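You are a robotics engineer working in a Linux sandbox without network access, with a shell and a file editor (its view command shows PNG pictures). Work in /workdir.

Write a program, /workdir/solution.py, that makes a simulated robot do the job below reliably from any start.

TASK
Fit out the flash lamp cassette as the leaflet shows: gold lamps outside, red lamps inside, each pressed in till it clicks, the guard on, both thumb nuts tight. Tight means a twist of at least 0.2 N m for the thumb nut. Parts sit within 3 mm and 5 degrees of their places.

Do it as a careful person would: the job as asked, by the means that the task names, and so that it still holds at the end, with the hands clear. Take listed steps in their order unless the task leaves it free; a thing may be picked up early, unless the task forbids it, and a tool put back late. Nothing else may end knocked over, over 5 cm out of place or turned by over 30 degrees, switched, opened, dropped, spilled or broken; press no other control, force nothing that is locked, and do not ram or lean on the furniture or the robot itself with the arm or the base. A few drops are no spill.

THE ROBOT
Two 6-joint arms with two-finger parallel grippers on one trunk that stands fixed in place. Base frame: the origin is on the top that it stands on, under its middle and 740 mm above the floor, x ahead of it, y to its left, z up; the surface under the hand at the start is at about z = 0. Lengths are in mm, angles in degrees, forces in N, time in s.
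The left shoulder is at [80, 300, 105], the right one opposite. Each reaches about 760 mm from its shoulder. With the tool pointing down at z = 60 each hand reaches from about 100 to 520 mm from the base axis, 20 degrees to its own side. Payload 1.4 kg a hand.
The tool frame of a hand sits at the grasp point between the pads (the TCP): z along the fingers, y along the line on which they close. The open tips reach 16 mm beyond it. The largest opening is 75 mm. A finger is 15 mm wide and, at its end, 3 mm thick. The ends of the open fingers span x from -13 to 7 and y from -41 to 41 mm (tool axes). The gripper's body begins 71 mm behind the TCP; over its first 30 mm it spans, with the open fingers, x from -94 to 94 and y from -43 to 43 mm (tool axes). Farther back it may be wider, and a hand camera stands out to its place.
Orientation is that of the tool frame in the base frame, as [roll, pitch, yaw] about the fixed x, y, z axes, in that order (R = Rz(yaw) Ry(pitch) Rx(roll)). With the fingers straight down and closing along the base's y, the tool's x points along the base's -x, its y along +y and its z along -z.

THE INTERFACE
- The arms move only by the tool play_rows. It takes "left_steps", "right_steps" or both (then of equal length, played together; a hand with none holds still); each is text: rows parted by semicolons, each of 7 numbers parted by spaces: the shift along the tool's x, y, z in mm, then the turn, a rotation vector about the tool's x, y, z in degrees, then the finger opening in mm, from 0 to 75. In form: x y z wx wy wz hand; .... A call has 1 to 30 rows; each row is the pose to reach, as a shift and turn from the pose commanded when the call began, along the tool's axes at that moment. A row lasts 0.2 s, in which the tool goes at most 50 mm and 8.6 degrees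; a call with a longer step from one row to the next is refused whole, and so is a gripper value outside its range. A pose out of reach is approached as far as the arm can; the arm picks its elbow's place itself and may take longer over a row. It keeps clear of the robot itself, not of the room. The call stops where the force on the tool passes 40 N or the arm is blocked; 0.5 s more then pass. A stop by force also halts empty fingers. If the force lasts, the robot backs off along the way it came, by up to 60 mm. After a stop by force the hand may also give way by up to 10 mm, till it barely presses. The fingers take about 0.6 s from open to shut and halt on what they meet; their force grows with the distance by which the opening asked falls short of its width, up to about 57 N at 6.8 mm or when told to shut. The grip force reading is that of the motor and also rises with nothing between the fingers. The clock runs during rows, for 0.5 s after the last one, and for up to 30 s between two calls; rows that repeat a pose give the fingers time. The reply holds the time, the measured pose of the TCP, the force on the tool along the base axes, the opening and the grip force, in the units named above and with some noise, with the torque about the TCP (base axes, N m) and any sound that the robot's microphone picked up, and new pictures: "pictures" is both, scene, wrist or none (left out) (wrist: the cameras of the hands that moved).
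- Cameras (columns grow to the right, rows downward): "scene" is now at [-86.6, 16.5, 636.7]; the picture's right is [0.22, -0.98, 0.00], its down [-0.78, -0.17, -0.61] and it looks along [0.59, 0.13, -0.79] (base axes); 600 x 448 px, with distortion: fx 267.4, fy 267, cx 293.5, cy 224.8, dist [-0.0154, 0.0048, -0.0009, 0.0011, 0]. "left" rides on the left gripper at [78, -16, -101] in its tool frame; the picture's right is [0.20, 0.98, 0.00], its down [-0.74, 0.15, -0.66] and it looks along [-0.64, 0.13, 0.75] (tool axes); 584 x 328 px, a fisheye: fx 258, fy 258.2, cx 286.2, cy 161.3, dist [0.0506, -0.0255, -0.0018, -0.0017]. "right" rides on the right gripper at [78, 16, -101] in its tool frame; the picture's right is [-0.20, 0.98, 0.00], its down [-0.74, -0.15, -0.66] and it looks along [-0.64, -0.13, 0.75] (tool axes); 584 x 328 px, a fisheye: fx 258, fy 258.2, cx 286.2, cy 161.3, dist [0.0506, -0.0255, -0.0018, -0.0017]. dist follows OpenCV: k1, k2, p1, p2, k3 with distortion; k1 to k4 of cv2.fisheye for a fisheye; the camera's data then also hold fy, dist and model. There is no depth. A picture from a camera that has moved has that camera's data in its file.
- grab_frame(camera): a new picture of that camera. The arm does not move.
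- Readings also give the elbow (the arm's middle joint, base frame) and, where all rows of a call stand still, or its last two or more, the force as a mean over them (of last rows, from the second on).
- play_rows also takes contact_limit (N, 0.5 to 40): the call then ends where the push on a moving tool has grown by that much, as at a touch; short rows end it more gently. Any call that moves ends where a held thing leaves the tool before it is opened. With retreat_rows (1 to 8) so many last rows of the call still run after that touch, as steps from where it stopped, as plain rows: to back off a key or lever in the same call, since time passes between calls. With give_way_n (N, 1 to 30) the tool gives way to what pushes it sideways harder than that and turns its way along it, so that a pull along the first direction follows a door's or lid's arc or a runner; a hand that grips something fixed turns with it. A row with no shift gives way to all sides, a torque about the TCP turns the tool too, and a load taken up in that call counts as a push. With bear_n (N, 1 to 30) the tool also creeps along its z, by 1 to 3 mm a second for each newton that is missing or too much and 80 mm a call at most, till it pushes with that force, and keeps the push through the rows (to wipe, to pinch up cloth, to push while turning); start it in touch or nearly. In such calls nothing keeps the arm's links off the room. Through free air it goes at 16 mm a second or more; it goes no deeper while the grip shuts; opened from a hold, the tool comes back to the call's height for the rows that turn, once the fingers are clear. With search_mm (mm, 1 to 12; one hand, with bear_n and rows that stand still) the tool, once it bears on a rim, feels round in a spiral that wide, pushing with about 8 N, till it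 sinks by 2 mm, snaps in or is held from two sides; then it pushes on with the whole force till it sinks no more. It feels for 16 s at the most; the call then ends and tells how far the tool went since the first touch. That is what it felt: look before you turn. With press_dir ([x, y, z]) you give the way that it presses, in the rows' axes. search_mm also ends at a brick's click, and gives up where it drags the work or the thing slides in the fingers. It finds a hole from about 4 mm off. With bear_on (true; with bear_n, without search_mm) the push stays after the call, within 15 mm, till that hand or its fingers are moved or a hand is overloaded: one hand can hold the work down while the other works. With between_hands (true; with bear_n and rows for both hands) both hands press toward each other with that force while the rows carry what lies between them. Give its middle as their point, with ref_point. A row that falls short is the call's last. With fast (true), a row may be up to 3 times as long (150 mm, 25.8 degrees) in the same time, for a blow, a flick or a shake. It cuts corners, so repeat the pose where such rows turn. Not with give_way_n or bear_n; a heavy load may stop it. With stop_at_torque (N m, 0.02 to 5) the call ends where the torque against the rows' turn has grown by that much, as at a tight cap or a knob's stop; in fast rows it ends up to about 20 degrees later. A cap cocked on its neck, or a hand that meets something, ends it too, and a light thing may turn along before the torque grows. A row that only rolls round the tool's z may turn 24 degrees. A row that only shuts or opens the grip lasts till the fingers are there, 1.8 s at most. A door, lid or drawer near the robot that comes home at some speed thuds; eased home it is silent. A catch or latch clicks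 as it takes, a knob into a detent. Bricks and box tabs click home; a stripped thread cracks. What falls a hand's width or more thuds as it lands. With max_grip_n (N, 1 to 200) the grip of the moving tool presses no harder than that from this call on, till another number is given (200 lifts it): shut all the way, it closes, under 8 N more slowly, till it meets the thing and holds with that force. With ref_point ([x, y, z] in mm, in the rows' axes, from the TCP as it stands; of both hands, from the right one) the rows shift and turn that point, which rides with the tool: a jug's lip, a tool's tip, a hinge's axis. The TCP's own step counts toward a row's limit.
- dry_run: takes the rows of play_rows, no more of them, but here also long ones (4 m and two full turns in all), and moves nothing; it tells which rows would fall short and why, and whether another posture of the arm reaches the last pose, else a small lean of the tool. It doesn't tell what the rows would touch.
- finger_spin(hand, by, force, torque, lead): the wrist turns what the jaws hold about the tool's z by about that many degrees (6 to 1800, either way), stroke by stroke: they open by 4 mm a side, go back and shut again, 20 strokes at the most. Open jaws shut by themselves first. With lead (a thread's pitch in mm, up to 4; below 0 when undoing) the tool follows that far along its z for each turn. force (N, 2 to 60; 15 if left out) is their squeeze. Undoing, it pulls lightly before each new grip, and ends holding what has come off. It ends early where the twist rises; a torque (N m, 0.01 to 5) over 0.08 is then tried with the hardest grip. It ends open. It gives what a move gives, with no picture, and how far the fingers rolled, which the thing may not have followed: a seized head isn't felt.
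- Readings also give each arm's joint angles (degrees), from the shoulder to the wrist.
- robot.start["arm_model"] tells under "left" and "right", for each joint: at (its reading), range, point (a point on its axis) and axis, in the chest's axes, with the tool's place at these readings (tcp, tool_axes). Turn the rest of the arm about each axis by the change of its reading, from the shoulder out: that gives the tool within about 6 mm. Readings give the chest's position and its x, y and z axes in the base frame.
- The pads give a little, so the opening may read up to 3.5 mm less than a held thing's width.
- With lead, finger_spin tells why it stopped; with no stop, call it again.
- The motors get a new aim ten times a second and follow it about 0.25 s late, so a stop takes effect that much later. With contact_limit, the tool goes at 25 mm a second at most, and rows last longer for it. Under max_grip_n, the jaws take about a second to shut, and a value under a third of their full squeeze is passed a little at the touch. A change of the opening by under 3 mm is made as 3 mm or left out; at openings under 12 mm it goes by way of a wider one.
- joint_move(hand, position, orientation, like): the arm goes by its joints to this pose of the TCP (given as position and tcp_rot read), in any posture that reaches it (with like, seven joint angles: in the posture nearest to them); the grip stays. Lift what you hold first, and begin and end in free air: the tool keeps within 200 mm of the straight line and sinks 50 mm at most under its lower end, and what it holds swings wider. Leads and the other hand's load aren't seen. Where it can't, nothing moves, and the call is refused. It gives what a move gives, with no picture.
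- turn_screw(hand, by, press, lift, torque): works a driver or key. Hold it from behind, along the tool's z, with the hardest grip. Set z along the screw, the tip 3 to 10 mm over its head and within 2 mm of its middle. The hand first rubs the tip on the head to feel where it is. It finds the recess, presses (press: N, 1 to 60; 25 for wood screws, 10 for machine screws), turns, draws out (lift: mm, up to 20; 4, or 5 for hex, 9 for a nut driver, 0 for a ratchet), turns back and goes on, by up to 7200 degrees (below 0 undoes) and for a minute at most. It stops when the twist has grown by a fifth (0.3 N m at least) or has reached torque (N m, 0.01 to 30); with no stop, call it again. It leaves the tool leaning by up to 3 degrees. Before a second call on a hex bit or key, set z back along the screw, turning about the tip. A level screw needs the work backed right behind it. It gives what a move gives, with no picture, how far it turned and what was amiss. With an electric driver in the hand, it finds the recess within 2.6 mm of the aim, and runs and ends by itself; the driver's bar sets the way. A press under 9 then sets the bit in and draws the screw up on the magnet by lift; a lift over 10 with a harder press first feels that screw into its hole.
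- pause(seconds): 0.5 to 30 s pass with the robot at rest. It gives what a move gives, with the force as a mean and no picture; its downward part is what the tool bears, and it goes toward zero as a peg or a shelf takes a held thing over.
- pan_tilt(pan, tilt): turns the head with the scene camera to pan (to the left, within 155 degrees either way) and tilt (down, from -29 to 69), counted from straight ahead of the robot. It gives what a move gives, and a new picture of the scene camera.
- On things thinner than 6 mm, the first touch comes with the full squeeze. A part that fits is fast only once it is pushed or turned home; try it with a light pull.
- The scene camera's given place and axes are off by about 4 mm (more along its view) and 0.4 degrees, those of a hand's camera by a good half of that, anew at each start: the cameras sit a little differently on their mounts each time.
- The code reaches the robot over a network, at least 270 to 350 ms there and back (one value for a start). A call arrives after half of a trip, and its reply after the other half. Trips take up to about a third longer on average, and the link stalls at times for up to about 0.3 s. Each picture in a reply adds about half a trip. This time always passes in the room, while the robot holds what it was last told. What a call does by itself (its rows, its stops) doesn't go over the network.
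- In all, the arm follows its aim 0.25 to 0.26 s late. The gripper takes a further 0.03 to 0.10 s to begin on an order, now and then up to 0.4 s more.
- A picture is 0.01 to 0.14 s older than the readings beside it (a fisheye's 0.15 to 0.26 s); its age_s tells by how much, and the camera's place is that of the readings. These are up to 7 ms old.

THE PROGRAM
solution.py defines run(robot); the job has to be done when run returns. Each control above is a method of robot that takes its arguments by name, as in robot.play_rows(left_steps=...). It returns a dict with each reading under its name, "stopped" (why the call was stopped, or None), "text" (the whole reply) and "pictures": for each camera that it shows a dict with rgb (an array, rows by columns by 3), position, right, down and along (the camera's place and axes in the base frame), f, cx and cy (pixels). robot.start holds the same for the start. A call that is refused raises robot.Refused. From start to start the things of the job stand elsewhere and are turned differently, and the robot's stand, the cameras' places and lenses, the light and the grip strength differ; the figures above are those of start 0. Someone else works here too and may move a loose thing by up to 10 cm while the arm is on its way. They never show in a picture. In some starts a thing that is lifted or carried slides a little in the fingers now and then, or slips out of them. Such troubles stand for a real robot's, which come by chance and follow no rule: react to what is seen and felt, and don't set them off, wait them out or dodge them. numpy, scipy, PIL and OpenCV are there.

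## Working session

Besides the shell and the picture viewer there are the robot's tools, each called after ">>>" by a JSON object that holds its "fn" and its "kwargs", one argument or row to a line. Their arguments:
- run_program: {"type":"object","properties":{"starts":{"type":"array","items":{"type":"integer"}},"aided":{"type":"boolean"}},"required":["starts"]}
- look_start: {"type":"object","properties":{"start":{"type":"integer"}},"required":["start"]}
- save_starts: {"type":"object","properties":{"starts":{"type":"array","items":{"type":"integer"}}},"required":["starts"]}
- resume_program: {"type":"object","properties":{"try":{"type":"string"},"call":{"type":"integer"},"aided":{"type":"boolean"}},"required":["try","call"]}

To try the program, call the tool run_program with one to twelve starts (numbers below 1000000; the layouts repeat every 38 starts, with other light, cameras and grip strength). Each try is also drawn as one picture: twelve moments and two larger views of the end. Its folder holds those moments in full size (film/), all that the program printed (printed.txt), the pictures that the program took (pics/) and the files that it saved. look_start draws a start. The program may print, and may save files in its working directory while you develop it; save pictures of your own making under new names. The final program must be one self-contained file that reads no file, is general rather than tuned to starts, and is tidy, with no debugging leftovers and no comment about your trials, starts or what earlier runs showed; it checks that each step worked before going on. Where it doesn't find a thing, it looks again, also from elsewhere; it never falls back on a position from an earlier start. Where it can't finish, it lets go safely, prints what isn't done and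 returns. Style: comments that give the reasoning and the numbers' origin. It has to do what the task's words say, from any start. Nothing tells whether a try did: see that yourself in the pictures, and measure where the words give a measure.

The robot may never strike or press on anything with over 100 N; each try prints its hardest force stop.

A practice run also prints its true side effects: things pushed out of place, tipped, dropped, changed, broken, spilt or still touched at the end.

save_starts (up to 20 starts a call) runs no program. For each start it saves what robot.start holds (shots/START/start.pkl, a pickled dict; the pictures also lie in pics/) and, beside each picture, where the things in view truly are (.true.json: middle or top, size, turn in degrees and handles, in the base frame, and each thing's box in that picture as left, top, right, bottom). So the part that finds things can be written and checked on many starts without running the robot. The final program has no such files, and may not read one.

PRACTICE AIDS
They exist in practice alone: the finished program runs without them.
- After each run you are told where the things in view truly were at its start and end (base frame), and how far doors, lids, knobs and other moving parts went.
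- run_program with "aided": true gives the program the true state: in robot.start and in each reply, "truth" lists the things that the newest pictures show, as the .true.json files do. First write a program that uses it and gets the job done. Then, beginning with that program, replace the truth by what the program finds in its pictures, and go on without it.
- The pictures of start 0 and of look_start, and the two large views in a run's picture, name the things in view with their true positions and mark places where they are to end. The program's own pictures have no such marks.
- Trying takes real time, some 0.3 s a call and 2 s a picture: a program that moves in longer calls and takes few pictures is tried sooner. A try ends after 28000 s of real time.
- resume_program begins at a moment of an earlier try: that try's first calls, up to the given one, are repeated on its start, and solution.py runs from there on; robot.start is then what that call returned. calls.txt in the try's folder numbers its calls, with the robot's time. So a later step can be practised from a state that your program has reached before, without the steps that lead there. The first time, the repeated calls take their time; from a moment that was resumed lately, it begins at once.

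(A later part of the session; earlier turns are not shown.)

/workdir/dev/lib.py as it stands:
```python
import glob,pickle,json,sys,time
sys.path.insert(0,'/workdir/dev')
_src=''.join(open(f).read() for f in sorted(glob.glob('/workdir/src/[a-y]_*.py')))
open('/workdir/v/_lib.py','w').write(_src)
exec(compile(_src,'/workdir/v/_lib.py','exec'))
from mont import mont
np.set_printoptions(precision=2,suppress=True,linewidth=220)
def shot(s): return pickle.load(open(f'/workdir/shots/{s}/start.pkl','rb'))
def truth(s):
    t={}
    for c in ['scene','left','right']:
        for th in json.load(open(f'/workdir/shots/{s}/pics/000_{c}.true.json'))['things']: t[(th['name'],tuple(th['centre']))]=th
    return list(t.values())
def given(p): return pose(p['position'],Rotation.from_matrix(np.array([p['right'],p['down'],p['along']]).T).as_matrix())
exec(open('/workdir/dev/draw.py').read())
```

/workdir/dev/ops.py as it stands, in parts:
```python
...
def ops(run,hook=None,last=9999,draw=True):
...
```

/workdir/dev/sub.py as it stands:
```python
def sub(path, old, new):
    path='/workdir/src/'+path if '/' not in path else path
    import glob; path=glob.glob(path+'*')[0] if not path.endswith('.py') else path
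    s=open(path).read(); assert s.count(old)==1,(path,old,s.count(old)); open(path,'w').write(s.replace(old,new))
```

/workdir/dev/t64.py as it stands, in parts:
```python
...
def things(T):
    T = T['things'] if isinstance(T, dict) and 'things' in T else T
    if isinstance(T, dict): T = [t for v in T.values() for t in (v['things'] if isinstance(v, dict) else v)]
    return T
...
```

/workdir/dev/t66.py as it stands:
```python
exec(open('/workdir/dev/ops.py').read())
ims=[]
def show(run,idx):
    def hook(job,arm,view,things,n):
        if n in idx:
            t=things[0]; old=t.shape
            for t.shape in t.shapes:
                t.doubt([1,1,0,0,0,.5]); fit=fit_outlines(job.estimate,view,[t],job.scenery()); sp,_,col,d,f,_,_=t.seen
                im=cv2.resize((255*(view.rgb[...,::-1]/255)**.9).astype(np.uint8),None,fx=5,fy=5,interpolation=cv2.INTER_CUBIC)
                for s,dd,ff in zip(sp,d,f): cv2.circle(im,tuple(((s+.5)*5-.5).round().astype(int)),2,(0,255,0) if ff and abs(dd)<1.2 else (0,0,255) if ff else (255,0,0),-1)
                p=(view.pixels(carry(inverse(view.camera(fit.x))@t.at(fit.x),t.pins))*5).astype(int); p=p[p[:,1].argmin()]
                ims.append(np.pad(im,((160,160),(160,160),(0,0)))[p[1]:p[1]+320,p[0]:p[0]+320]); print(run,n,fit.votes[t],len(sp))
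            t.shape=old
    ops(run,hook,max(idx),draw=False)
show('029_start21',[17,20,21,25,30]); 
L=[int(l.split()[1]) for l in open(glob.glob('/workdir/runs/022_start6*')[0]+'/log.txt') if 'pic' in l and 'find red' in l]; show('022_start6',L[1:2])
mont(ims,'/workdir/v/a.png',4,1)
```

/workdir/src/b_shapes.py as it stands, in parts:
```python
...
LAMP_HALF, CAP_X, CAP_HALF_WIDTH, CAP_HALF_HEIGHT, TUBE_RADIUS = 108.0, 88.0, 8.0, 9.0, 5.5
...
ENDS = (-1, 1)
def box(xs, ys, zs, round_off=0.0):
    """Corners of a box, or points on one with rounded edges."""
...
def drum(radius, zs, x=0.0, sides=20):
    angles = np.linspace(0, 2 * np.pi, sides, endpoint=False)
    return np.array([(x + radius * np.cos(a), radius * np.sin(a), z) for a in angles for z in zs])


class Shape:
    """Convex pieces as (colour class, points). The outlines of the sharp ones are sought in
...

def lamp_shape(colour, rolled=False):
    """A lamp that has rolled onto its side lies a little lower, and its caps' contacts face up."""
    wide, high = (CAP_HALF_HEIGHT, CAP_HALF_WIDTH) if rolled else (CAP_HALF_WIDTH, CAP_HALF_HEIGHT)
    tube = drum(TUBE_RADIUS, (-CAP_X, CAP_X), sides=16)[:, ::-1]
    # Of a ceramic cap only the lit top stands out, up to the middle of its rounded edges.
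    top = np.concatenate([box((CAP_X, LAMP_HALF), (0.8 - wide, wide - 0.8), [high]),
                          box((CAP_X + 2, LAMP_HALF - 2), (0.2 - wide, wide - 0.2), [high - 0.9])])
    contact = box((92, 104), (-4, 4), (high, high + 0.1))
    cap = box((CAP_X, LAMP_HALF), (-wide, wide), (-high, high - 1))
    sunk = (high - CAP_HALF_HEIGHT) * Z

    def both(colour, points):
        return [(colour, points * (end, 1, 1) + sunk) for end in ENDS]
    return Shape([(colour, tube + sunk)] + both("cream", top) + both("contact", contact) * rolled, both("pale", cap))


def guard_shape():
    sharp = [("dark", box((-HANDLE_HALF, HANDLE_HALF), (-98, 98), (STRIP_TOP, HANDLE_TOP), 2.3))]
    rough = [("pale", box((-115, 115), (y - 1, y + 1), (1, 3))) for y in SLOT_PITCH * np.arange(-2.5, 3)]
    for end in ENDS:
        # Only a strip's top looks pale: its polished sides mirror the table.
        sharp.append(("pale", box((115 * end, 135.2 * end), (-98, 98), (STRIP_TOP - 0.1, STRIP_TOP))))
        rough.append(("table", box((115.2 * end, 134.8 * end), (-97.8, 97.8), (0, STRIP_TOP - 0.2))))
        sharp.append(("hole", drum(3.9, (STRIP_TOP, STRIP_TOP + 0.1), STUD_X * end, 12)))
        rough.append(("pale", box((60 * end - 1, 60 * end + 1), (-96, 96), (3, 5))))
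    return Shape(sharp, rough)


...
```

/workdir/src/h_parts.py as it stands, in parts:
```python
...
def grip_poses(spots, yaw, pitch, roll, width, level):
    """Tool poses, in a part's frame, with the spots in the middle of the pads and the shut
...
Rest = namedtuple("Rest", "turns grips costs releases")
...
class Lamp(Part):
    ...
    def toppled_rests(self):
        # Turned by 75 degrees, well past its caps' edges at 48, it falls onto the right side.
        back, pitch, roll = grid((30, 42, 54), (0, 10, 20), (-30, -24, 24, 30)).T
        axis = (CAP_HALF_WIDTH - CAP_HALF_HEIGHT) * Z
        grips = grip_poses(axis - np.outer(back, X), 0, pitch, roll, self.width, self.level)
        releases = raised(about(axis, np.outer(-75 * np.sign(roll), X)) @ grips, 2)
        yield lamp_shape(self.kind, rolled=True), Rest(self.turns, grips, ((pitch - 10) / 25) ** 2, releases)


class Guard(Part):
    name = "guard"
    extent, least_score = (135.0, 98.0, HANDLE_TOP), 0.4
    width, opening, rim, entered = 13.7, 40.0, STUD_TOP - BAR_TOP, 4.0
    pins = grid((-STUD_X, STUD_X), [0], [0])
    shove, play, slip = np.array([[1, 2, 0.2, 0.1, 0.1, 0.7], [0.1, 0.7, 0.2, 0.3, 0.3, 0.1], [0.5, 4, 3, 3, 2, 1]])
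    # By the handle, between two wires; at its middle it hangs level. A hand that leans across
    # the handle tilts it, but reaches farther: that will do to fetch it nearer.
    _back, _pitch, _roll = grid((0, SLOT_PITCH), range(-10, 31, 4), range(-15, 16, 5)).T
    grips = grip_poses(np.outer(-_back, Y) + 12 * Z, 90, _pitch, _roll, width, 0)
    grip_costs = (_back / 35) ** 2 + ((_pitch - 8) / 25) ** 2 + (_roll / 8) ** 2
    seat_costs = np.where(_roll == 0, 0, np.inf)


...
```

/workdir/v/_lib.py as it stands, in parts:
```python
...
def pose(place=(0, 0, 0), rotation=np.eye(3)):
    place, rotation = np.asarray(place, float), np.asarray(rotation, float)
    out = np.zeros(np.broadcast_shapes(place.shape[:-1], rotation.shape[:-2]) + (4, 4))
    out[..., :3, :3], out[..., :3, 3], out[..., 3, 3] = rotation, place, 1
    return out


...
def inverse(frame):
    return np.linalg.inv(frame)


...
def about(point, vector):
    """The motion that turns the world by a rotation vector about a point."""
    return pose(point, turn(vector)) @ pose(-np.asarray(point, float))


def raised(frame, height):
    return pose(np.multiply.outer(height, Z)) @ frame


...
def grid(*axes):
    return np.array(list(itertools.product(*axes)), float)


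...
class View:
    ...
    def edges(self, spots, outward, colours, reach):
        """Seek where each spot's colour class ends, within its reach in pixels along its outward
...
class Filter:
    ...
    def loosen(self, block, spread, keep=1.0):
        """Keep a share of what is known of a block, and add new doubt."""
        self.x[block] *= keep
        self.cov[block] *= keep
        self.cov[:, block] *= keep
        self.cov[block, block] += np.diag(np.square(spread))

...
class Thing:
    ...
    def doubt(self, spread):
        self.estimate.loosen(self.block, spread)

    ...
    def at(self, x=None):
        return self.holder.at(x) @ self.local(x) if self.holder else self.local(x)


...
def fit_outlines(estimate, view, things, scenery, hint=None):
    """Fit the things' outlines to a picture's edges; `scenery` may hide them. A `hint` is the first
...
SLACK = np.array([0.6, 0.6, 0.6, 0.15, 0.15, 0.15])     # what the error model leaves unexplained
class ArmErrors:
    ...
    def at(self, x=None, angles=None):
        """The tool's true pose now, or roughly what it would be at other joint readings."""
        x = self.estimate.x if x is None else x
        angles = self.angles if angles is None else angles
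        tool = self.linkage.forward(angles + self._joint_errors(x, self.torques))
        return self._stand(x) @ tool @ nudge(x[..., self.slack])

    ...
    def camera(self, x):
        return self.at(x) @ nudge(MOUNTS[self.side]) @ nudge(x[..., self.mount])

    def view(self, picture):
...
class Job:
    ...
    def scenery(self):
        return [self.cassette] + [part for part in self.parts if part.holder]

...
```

View /workdir/v/a.png

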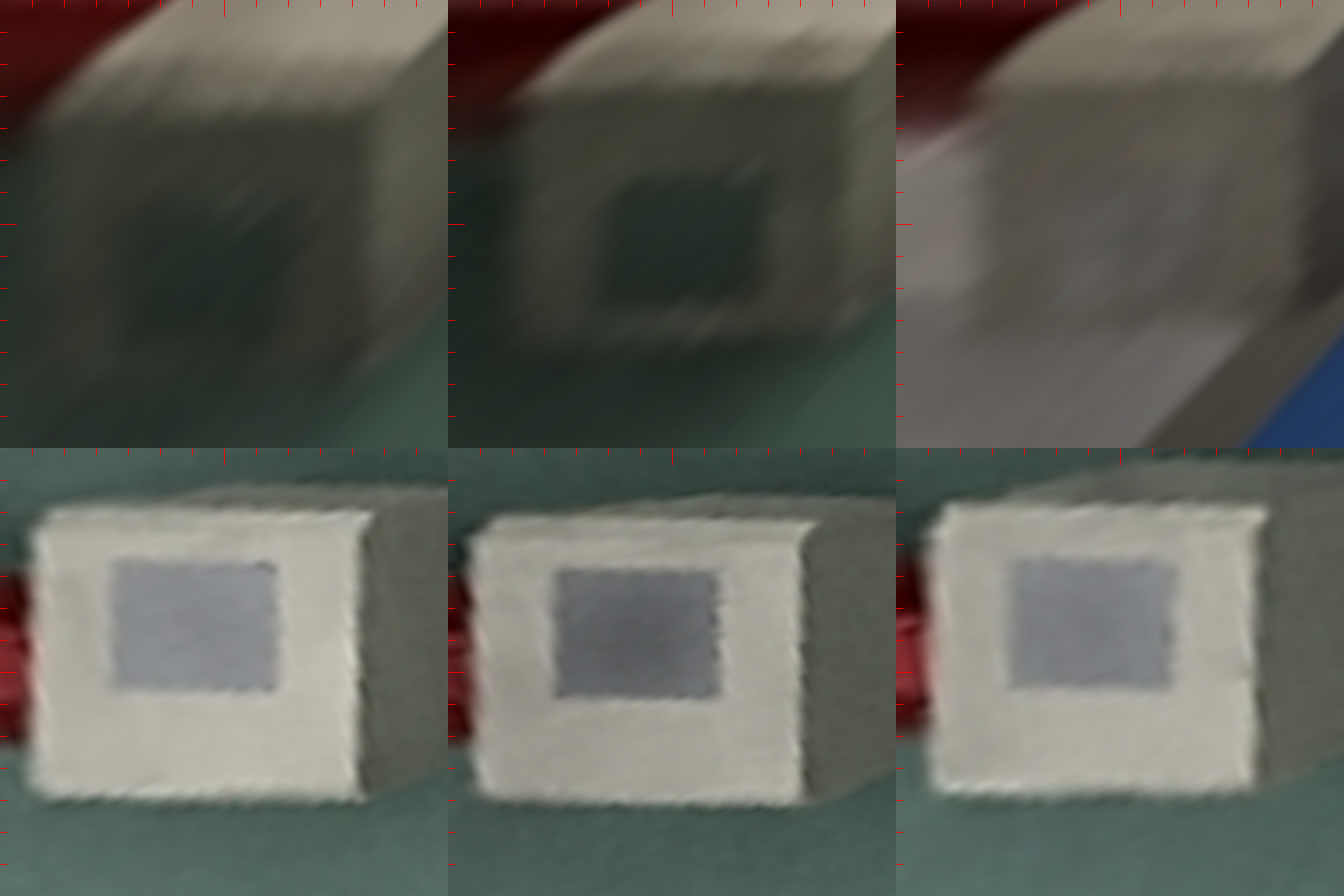

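```bash
cd /workdir && cat > dev/e3.py <<'E'
import sys,re; sys.path.insert(0,'dev')
from sub import sub
s=open('src/b_shapes.py').read()
a=s.index('def lamp_shape'); b=s.index('def guard_shape')
s=s[:a]+'''def lamp_shape(colour, rolled=0):
    """A lamp upright, or on its side with its underside toward y = `rolled` (1 or -1). It then
    lies a little lower and shows its caps' contacts, which sit 2 mm toward the underside."""
    wide, high = (CAP_HALF_HEIGHT, CAP_HALF_WIDTH) if rolled else (CAP_HALF_WIDTH, CAP_HALF_HEIGHT)
    axis = (high - CAP_HALF_HEIGHT) * Z

    def on_both_caps(colour, points):
        return [(colour, points * (end, 1, 1) + axis) for end in ENDS]

    # Of a ceramic cap only the lit top stands out, up to the middle of its rounded edges.
    top = np.concatenate([box((CAP_X, LAMP_HALF), (0.8 - wide, wide - 0.8), [high]),
                          box((CAP_X + 2, LAMP_HALF - 2), (0.2 - wide, wide - 0.2), [high - 0.9])])
    sharp = [(colour, drum(TUBE_RADIUS, (-CAP_X, CAP_X), sides=16)[:, ::-1] + axis), *on_both_caps("cream", top)]
    if rolled:
        sharp += on_both_caps("contact", box((93, 103), (-2 * rolled, 6 * rolled), (high, high + 0.1)))
    return Shape(sharp, on_both_caps("pale", box((CAP_X, LAMP_HALF), (-wide, wide), (-high, high - 1))))


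'''+s[b:]
open('src/b_shapes.py','w').write(s)
s=open('src/h_parts.py').read()
a=s.index('        # Turned by 75'); b=s.index('\n\nclass Guard')
s=s[:a]+'''        # Turned by 75 degrees, well past its caps' edges at 48, it falls onto its underside.
        # The hand leans one way to take it and the other way to let it go.
        end, back, pitch, lean = grid(ENDS, (30, 42, 54), (0, 10, 20), (24, 30)).T
        axis = (CAP_HALF_WIDTH - CAP_HALF_HEIGHT) * Z
        for side in ENDS:
            grips = grip_poses(axis - np.outer(end * back, X), 90 - 90 * end, pitch, end * side * lean, self.width, self.level)
            releases = raised(about(axis, -75 * side * X) @ grips, 2)
            yield lamp_shape(self.kind, side), Rest(pose()[None], grips, ((pitch - 10) / 25) ** 2, releases)
'''+s[b:]
open('src/h_parts.py','w').write(s)
E
python3 dev/e3.py; sed -i "s/mont(ims,'\/workdir\/v\/a.png',4,1)/mont(ims,'\/workdir\/v\/a.png',6,1)/" dev/t66.py; python3 dev/t66.py
```

```text
029_start21 17 90 98
029_start21 17 59 117
029_start21 17 60 118
029_start21 20 76 102
029_start21 20 56 120
029_start21 20 68 120
029_start21 21 89 129
029_start21 21 45 159
029_start21 21 74 160
029_start21 25 74 100
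029_start21 25 51 117
029_start21 25 46 118
029_start21 30 70 96
029_start21 30 50 114
029_start21 30 43 113
022_start6 17 126 132
022_start6 17 88 160
022_start6 17 88 160
```

View /workdir/v/a.png

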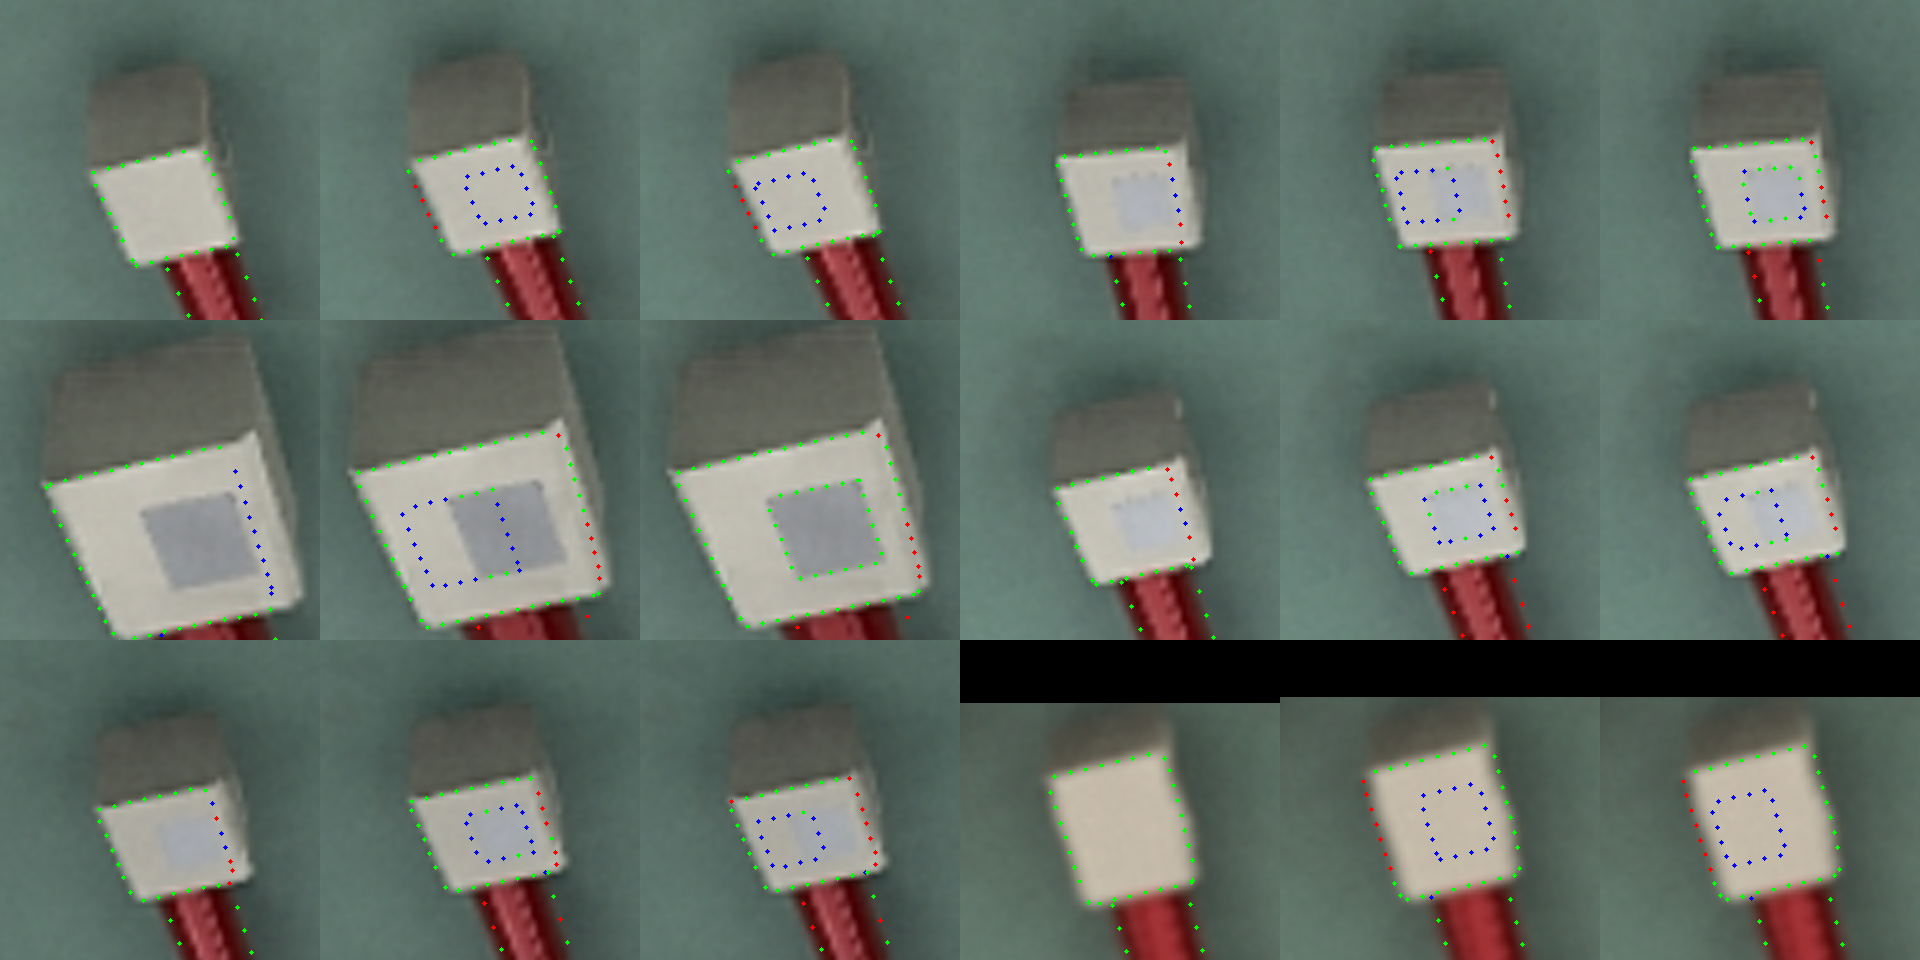

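```bash
cd /workdir && cat > dev/t68.py <<'E'
exec(open('/workdir/dev/ops.py').read())
import copy
def shape(colour,rolled,dz,r=5.5,e=.8,e2=.8):
    wide, high = (9,8) if rolled else (8,9); axis=(high-9)*Z
    both=lambda c,p:[(c,p*(end,1,1)+axis) for end in ENDS]
    top=np.concatenate([box((CAP_X,LAMP_HALF),(e-wide,wide-e),[high]),box((CAP_X+2,LAMP_HALF-2),(.2-wide,wide-.2),[high-.9])])
    sharp=[(colour,drum(r,(-CAP_X,CAP_X),sides=16)[:,::-1]+axis+(-rolled*dz*Y if rolled else dz*Z)),*both('cream',top)]
    if rolled: sharp+=both("contact",box((93,103),(-2*rolled,6*rolled),(high,high+.1)))
    return Shape(sharp,both('pale',box((CAP_X,LAMP_HALF),(-wide,wide),(-high,high-1))))
DZ=(0,1,1.5,2,2.5,3); R={}
def show(run,rolled,last=9999):
    def hook(job,arm,view,things,n):
        t=things[-1]
        if t.kind in('red','gold') and not t.holder and len(things)==1:
            ro=n in rolled; old=t.shape; est=job.estimate; x,cov=est.x.copy(),est.cov.copy(); t.doubt([2,2,0,0,0,1]); est.loosen(arm.slack,SLACK); o=[]
            for dz in DZ:
                b=[]
                for side in ((-1,1) if ro else (0,)):
                    t.shape=shape(t.kind,side,dz,e=.2 if ro else .8); fit=fit_outlines(est,view,[t],job.scenery()); d,f=t.seen[3:5]
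                    b.append(np.minimum(np.where(f,d,9)**2,2).mean())
                o.append(min(b))
            t.shape=old; est.x,est.cov=x,cov
            eye=(inverse(t.at())@view.camera(est.x))[:3,3]
            R.setdefault('rolled' if ro else 'side' if abs(eye[1])>.35*eye[2] else 'straight',[]).append(o)
    ops(run,hook,last,draw=False)
show('029_start21',range(20,99),33); show('029_start20',[],75); show('029_start10',[],40); show('029_start18',[],40)
for k,v in R.items(): print(k,len(v),np.mean(v,0).round(3).tolist())
E
python3 dev/t68.py
```

```text
straight 46 [0.211, 0.186, 0.182, 0.174, 0.168, 0.165]
rolled 9 [0.596, 0.412, 0.322, 0.28, 0.281, 0.337]
side 8 [0.357, 0.288, 0.268, 0.248, 0.241, 0.232]
```

```bash
cd /workdir && ls src dev && wc -l src/* && cat dev/b.sh
```

```text
dev:
arm0.py
b.sh
ba.py
ba2.py
cas0.py
devtools.py
draw.py
e1.py
e2.py
e3.py
e4.py
edge0.py
fake.py
fake2.py
fitdims.py
kin.py
kin2.py
km.py
lib.py
mont.py
ops.py
replay.py
sm.py
sub.py
t1.py
t10.py
t11.py
t12.py
t13.py
t14.py
t15.py
t16.py
t17.py
t18.py
t19.py
t2.py
t20.py
t21.py
t22.py
t23.py
t24.py
t25.py
t26.py
t27.py
t28.py
t29.py
t3.py
t30.py
t31.py
t32.py
t33.py
t34.py
t35.py
t36.py
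t37.py
t38.py
t4.py
t40.py
t41.py
t42.py
t43.py
t44.py
t45.py
t46.py
t47.py
t48.py
t49.py
t5.py
t50.py
t51.py
t52.py
t53.py
t54.py
t55.py
t56.py
t57.py
t58.py
t59.py
t6.py
t60.py
t61.py
t62.py
t63.py
t64.py
t65.py
t66.py
t67.py
t68.py
t7.py
t8.py
t9.py
vis0.py
x1.py
x2.py
x3.py
x4.py
x5.py
x6.py
x7.py
x8.py
x9.py
x_common.py
xb.sh

src:
a_geometry.py
b_shapes.py
c_vision.py
d_linkage.py
e_filter.py
f_arm.py
g_motion.py
h_parts.py
i_bench.py
j_plan.py
k_job.py
  115 src/a_geometry.py
  159 src/b_shapes.py
  189 src/c_vision.py
   93 src/d_linkage.py
  154 src/e_filter.py
   69 src/f_arm.py
  146 src/g_motion.py
  201 src/h_parts.py
   85 src/i_bench.py
  173 src/j_plan.py
  436 src/k_job.py
 1820 total
# dev build: bash dev/b.sh [RUN to replay]
cd /workdir; (cat src/[a-y]_*.py dev/devtools.py; echo "REPLAY='$(ls -d /workdir/runs/${1:-001}* | head -1)/rec.pkl'") > solution.py
```

```bash
cd /workdir && cat src/a_* src/b_*
```

```text
"""Fit out the flash lamp cassette: red lamps, gold lamps, guard, thumb nuts.

The arms' readings are some degrees off, while the parts have about a millimetre
of play. So every picture is matched, edge by edge, with 3-D models of the parts,
and one Kalman filter learns from these matches both where the parts are and how
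each arm errs. A part is steered home with it and its seat in the same picture.

Units: mm, degrees, N. A pose is a 4 x 4 matrix. A "read" pose is one as the
motors tell it; all others are true poses in the base frame.
"""
import itertools
import re
from collections import namedtuple

import cv2
import numpy as np
from scipy.ndimage import map_coordinates
from scipy.spatial import ConvexHull
from scipy.spatial.transform import Rotation


class Trouble(Exception):
    """A step did not work; the text says what was seen or felt."""


# ---------------------------------------------------------------- geometry
# These helpers take single values as well as stacks of them.

X, Y, Z = np.eye(3)


def turn(vector):
    """Rotation matrix of a rotation vector in degrees."""
    vector = np.asarray(vector, float)
    flat = Rotation.from_rotvec(vector.reshape(-1, 3), degrees=True).as_matrix()
    return flat.reshape(vector.shape + (3,))


def pose(place=(0, 0, 0), rotation=np.eye(3)):
    place, rotation = np.asarray(place, float), np.asarray(rotation, float)
    out = np.zeros(np.broadcast_shapes(place.shape[:-1], rotation.shape[:-2]) + (4, 4))
    out[..., :3, :3], out[..., :3, 3], out[..., 3, 3] = rotation, place, 1
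    return out


def flat_pose(x, y, z, yaw):
    return pose([x, y, z], turn(Z * yaw))


def inverse(frame):
    return np.linalg.inv(frame)


def carry(frame, points):
    """Points (n x 3) given in a frame, seen from outside that frame."""
    return points @ np.swapaxes(frame[..., :3, :3], -1, -2) + frame[..., None, :3, 3]


def nudge(six):
    """Pose from a shift and a rotation vector."""
    six = np.asarray(six, float)
    return pose(six[..., :3], turn(six[..., 3:]))


def gap(start, end):
    """Shift and rotation vector that lead from one pose to another, in the first one's axes."""
    step = inverse(start) @ end
    vector = Rotation.from_matrix(step[..., :3, :3].reshape(-1, 3, 3)).as_rotvec(degrees=True)
    return np.concatenate([step[..., :3, 3], vector.reshape(step.shape[:-2] + (3,))], -1)


def apart(one, other):
    """The level distance between two poses."""
    return length((one - other)[..., :2, 3])


def about(point, vector):
    """The motion that turns the world by a rotation vector about a point."""
    return pose(point, turn(vector)) @ pose(-np.asarray(point, float))


def raised(frame, height):
    return pose(np.multiply.outer(height, Z)) @ frame


def backed(tool, distance):
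    """A tool pose drawn back along the fingers."""
    return tool @ pose(np.multiply.outer(distance, -Z))


def hand_pose(place, yaw, pitch=0.0, roll=0.0):
    """Fingers down and the camera looking toward `yaw`; then the tips swung that way by
    `pitch` and to the left by `roll`."""
    swing = turn(np.multiply.outer(yaw, Z)) @ turn(np.multiply.outer(roll, X)) @ turn(np.multiply.outer(pitch, -Y))
    return pose(place, swing @ np.diag([-1.0, 1, -1]))


def heading(vector):
    return np.degrees(np.arctan2(vector[..., 1], vector[..., 0]))


def length(vector):
    return np.linalg.norm(vector, axis=-1)


def unit(vector):
    return vector / (length(vector)[..., None] + 1e-9)


def ramp(value, zero, one):
    return np.clip((value - zero) / (one - zero), 0, 1)


def grid(*axes):
    return np.array(list(itertools.product(*axes)), float)


# ---------------------------------------------------------------- the parts' shapes
# Sizes were measured from the hand cameras' pictures. In every part's own frame
# x runs along the lamps and z is up; z = 0 is its underside, for a lamp its axis.

SLOT_PITCH = 38.0
SEAT_Z = 24.0           # axis of a lamp that has clicked in
BAR_TOP = 40.0          # the blue end bars, on which the guard lies
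STUD_X, STUD_TOP = 125.0, 54.0
LAMP_HALF, CAP_X, CAP_HALF_WIDTH, CAP_HALF_HEIGHT, TUBE_RADIUS = 108.0, 88.0, 8.0, 9.0, 5.5
STRIP_TOP, HANDLE_HALF, HANDLE_TOP = 4.0, 7.0, 20.0
NUT_RADIUS, NUT_TOP, NUT_MIDDLE, COLLAR_TOP = 13.4, 18.0, 12.5, 7.0
TIP = 16.5              # the shut fingers reach this far beyond the TCP
ENDS = (-1, 1)


def box(xs, ys, zs, round_off=0.0):
    """Corners of a box, or points on one with rounded edges."""
    if not round_off:
        return grid(xs, ys, zs)
    core = grid(*[(min(span) + round_off, max(span) - round_off) for span in (xs, ys, zs)])
    ball = grid(*[(-1, 0, 1)] * 3)
    return (core[:, None] + round_off * unit(ball)).reshape(-1, 3)


def drum(radius, zs, x=0.0, sides=20):
    angles = np.linspace(0, 2 * np.pi, sides, endpoint=False)
    return np.array([(x + radius * np.cos(a), radius * np.sin(a), z) for a in angles for z in zs])


class Shape:
    """Convex pieces as (colour class, points). The outlines of the sharp ones are sought in
    the pictures; the rough ones only hide other pieces or lie behind them."""

    def __init__(self, sharp, rough=()):
        self.colours = np.array([colour for colour, _ in (*sharp, *rough)])
        self.pieces = [points for _, points in (*sharp, *rough)]
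        planes, edges = [], []
        for number, points in enumerate(self.pieces):
            hull = ConvexHull(points)
            planes.append(np.unique(hull.equations.round(5), axis=0))
            for face, neighbours in enumerate(hull.neighbors if number < len(sharp) else ()):
                for other in neighbours[neighbours > face]:
                    normals = hull.equations[[face, other], :3]
                    if normals[0] @ normals[1] < 0.9999:
                        ends = np.intersect1d(hull.simplices[face], hull.simplices[other])
                        edges.append([*points[ends], *normals, [number] * 3])
        self.first_plane = np.cumsum([0] + [len(p) for p in planes[:-1]])
        self.planes = np.concatenate(planes)
        self.edges = np.array(edges).reshape(-1, 5, 3)

    def outline(self, eye, spacing):
        """Points on the pieces' outlines as seen from the eye, `spacing` radians apart,
        with the outward direction and the piece's number at each."""
        start, end, one, two, piece = self.edges.transpose(1, 0, 2)
        on_rim = ((eye - start) * one).sum(1) * ((eye - start) * two).sum(1) < 0
        sight = (start + end) / 2 - eye
        seen_length = on_rim * length(np.cross(end - start, sight)) / length(sight) ** 2
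        marks = np.cumsum(seen_length)
        steps = np.arange(spacing / 2, marks[-1], spacing)
        edge = np.searchsorted(marks, steps)
        along = (start - end)[edge]
        points = end[edge] + along * ((marks[edge] - steps) / seen_length[edge])[:, None]
        outward = unit(np.cross(along, points - eye))
        outward *= np.sign((outward * (one + two)[edge]).sum(1))[:, None]
        return points, outward, piece[edge, 0].astype(int)

    def hit(self, eye, points):
        """What the rays from the eye through the points meet first: how far on
        (1 is at the point, inf is nothing) and its colour class."""
        slope = (points - eye).astype(np.float32) @ self.planes[:, :3].T.astype(np.float32)
        slope[np.abs(slope) < 1e-6] = 1e-6
        cross = -(self.planes @ np.append(eye, 1)).astype(np.float32) / slope
        enter = np.maximum.reduceat(np.where(slope < 0, cross, 0), self.first_plane, axis=1)
        leave = np.minimum.reduceat(np.where(slope > 0, cross, np.inf), self.first_plane, axis=1)
        depth = np.where(leave > enter, enter, np.inf)
        return depth.min(1), self.colours[depth.argmin(1)]


def cassette_shape():
    section = [(8.7, 15.0), (10.9, 15.0), (8.7, 22.0), (9.5, 24.8), (11.7, 28.3)]    # a flared brass leaf
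    sharp, rough = [], [box((-135, 135), (-103, 103), (0, 9))]
    for end in ENDS:
        bar = box((115.4 * end, 134.6 * end), (-103.8, 103.8), (0, BAR_TOP - 0.2), 2.3)
        bar[bar[:, 2] < 9.2, 2] = 9.2       # below this lies the grey base
        sharp.append(("blue", bar))
        rough.append(drum(3, (BAR_TOP, STUD_TOP), STUD_X * end, 8))
        rough.append(box((-115, 115), (102 * end, 104 * end), (0, 30)))
        for y in SLOT_PITCH * np.arange(-2, 3):
            rough.append(box((86 * end, 114 * end), (y - 12, y + 12), (0, 15)))
            rough.append(box((109 * end, 114 * end), (y - 11, y + 11), (0, 26)))
            for side in ENDS:
                leaf = [(x * end, y + out * side, z) for x in (90.2, 106.2) for out, z in section]
                sharp.append(("gold", np.array(leaf)))
    return Shape(sharp, [("pale", points) for points in rough])


def lamp_shape(colour, rolled=0):
    """A lamp upright, or on its side with its underside toward y = `rolled` (1 or -1). It then
    lies a little lower and shows its caps' contacts, which sit 2 mm toward the underside."""
    wide, high = (CAP_HALF_HEIGHT, CAP_HALF_WIDTH) if rolled else (CAP_HALF_WIDTH, CAP_HALF_HEIGHT)
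    axis = (high - CAP_HALF_HEIGHT) * Z

    def on_both_caps(colour, points):
        return [(colour, points * (end, 1, 1) + axis) for end in ENDS]

    # Of a ceramic cap only the lit top stands out, up to the middle of its rounded edges.
    top = np.concatenate([box((CAP_X, LAMP_HALF), (0.8 - wide, wide - 0.8), [high]),
                          box((CAP_X + 2, LAMP_HALF - 2), (0.2 - wide, wide - 0.2), [high - 0.9])])
    sharp = [(colour, drum(TUBE_RADIUS, (-CAP_X, CAP_X), sides=16)[:, ::-1] + axis), *on_both_caps("cream", top)]
    if rolled:
        sharp += on_both_caps("contact", box((93, 103), (-2 * rolled, 6 * rolled), (high, high + 0.1)))
    return Shape(sharp, on_both_caps("pale", box((CAP_X, LAMP_HALF), (-wide, wide), (-high, high - 1))))


def guard_shape():
    sharp = [("dark", box((-HANDLE_HALF, HANDLE_HALF), (-98, 98), (STRIP_TOP, HANDLE_TOP), 2.3))]
    rough = [("pale", box((-115, 115), (y - 1, y + 1), (1, 3))) for y in SLOT_PITCH * np.arange(-2.5, 3)]
    for end in ENDS:
        # Only a strip's top looks pale: its polished sides mirror the table.
        sharp.append(("pale", box((115 * end, 135.2 * end), (-98, 98), (STRIP_TOP - 0.1, STRIP_TOP))))
        rough.append(("table", box((115.2 * end, 134.8 * end), (-97.8, 97.8), (0, STRIP_TOP - 0.2))))
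        sharp.append(("hole", drum(3.9, (STRIP_TOP, STRIP_TOP + 0.1), STUD_X * end, 12)))
        rough.append(("pale", box((60 * end - 1, 60 * end + 1), (-96, 96), (3, 5))))
    return Shape(sharp, rough)


def nut_shape(toppled=None):
    """A nut upright, or in a `toppled` pose, which its collar and its bore then give away."""
    chamfer = 1.5
    head = np.concatenate([drum(NUT_RADIUS, (COLLAR_TOP + chamfer, NUT_TOP - chamfer), sides=36),
                           drum(NUT_RADIUS - chamfer, (COLLAR_TOP, NUT_TOP), sides=36)])
    collar, bore = drum(7, (0, COLLAR_TOP), sides=16), drum(3, (NUT_TOP, NUT_TOP + 0.1), sides=12)
    if toppled is None:
        return Shape([("dark", head)], [("gold", collar)])
    return Shape([("dark", carry(toppled, head)), ("gold", carry(toppled, collar)), ("bore", carry(toppled, bore))])


def finger_tips(opening):
    """The corners of the fingers' ends, which are 15 mm wide and 3 mm thick, in the tool's axes."""
    return grid((-7.5, 7.5), (-opening / 2 - 3, opening / 2 + 3), [TIP])


def finger_shape(side):
    """One finger, in the tool's axes, with its inner face at y = 0. Its tip is exact, to
    find the camera's place by; the rest, and the gripper's body, only mask the picture."""
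    def slab(*levels):
        return np.concatenate([grid((back, front), (inner * side, outer * side), [z])
                               for z, back, front, inner, outer in levels])
    return Shape([("dark", slab((15.5, -4.5, 6, 0, 2.75), (-8.5, -25.75, 5.5, 0, 7.5)))],
                 [("dark", slab((-8.5, -26, 6, 0, 8), (-30, -46, 6, 1.4, 17))),
                  ("dark", slab((-30, -46, 6, 1.4, 17), (-50, -62, 7, 2.8, 29), (-75, -94, 7, 4.5, 30))),
                  ("dark", slab((-69, -94, 8, -60, 30), (-110, -94, 8, -60, 30)))])


SHAPES = {"cassette": cassette_shape(), "red": lamp_shape("red"), "gold": lamp_shape("gold"),
          "guard": guard_shape(), "nut": nut_shape()}
FINGERS = {side: finger_shape(side) for side in ENDS}
```

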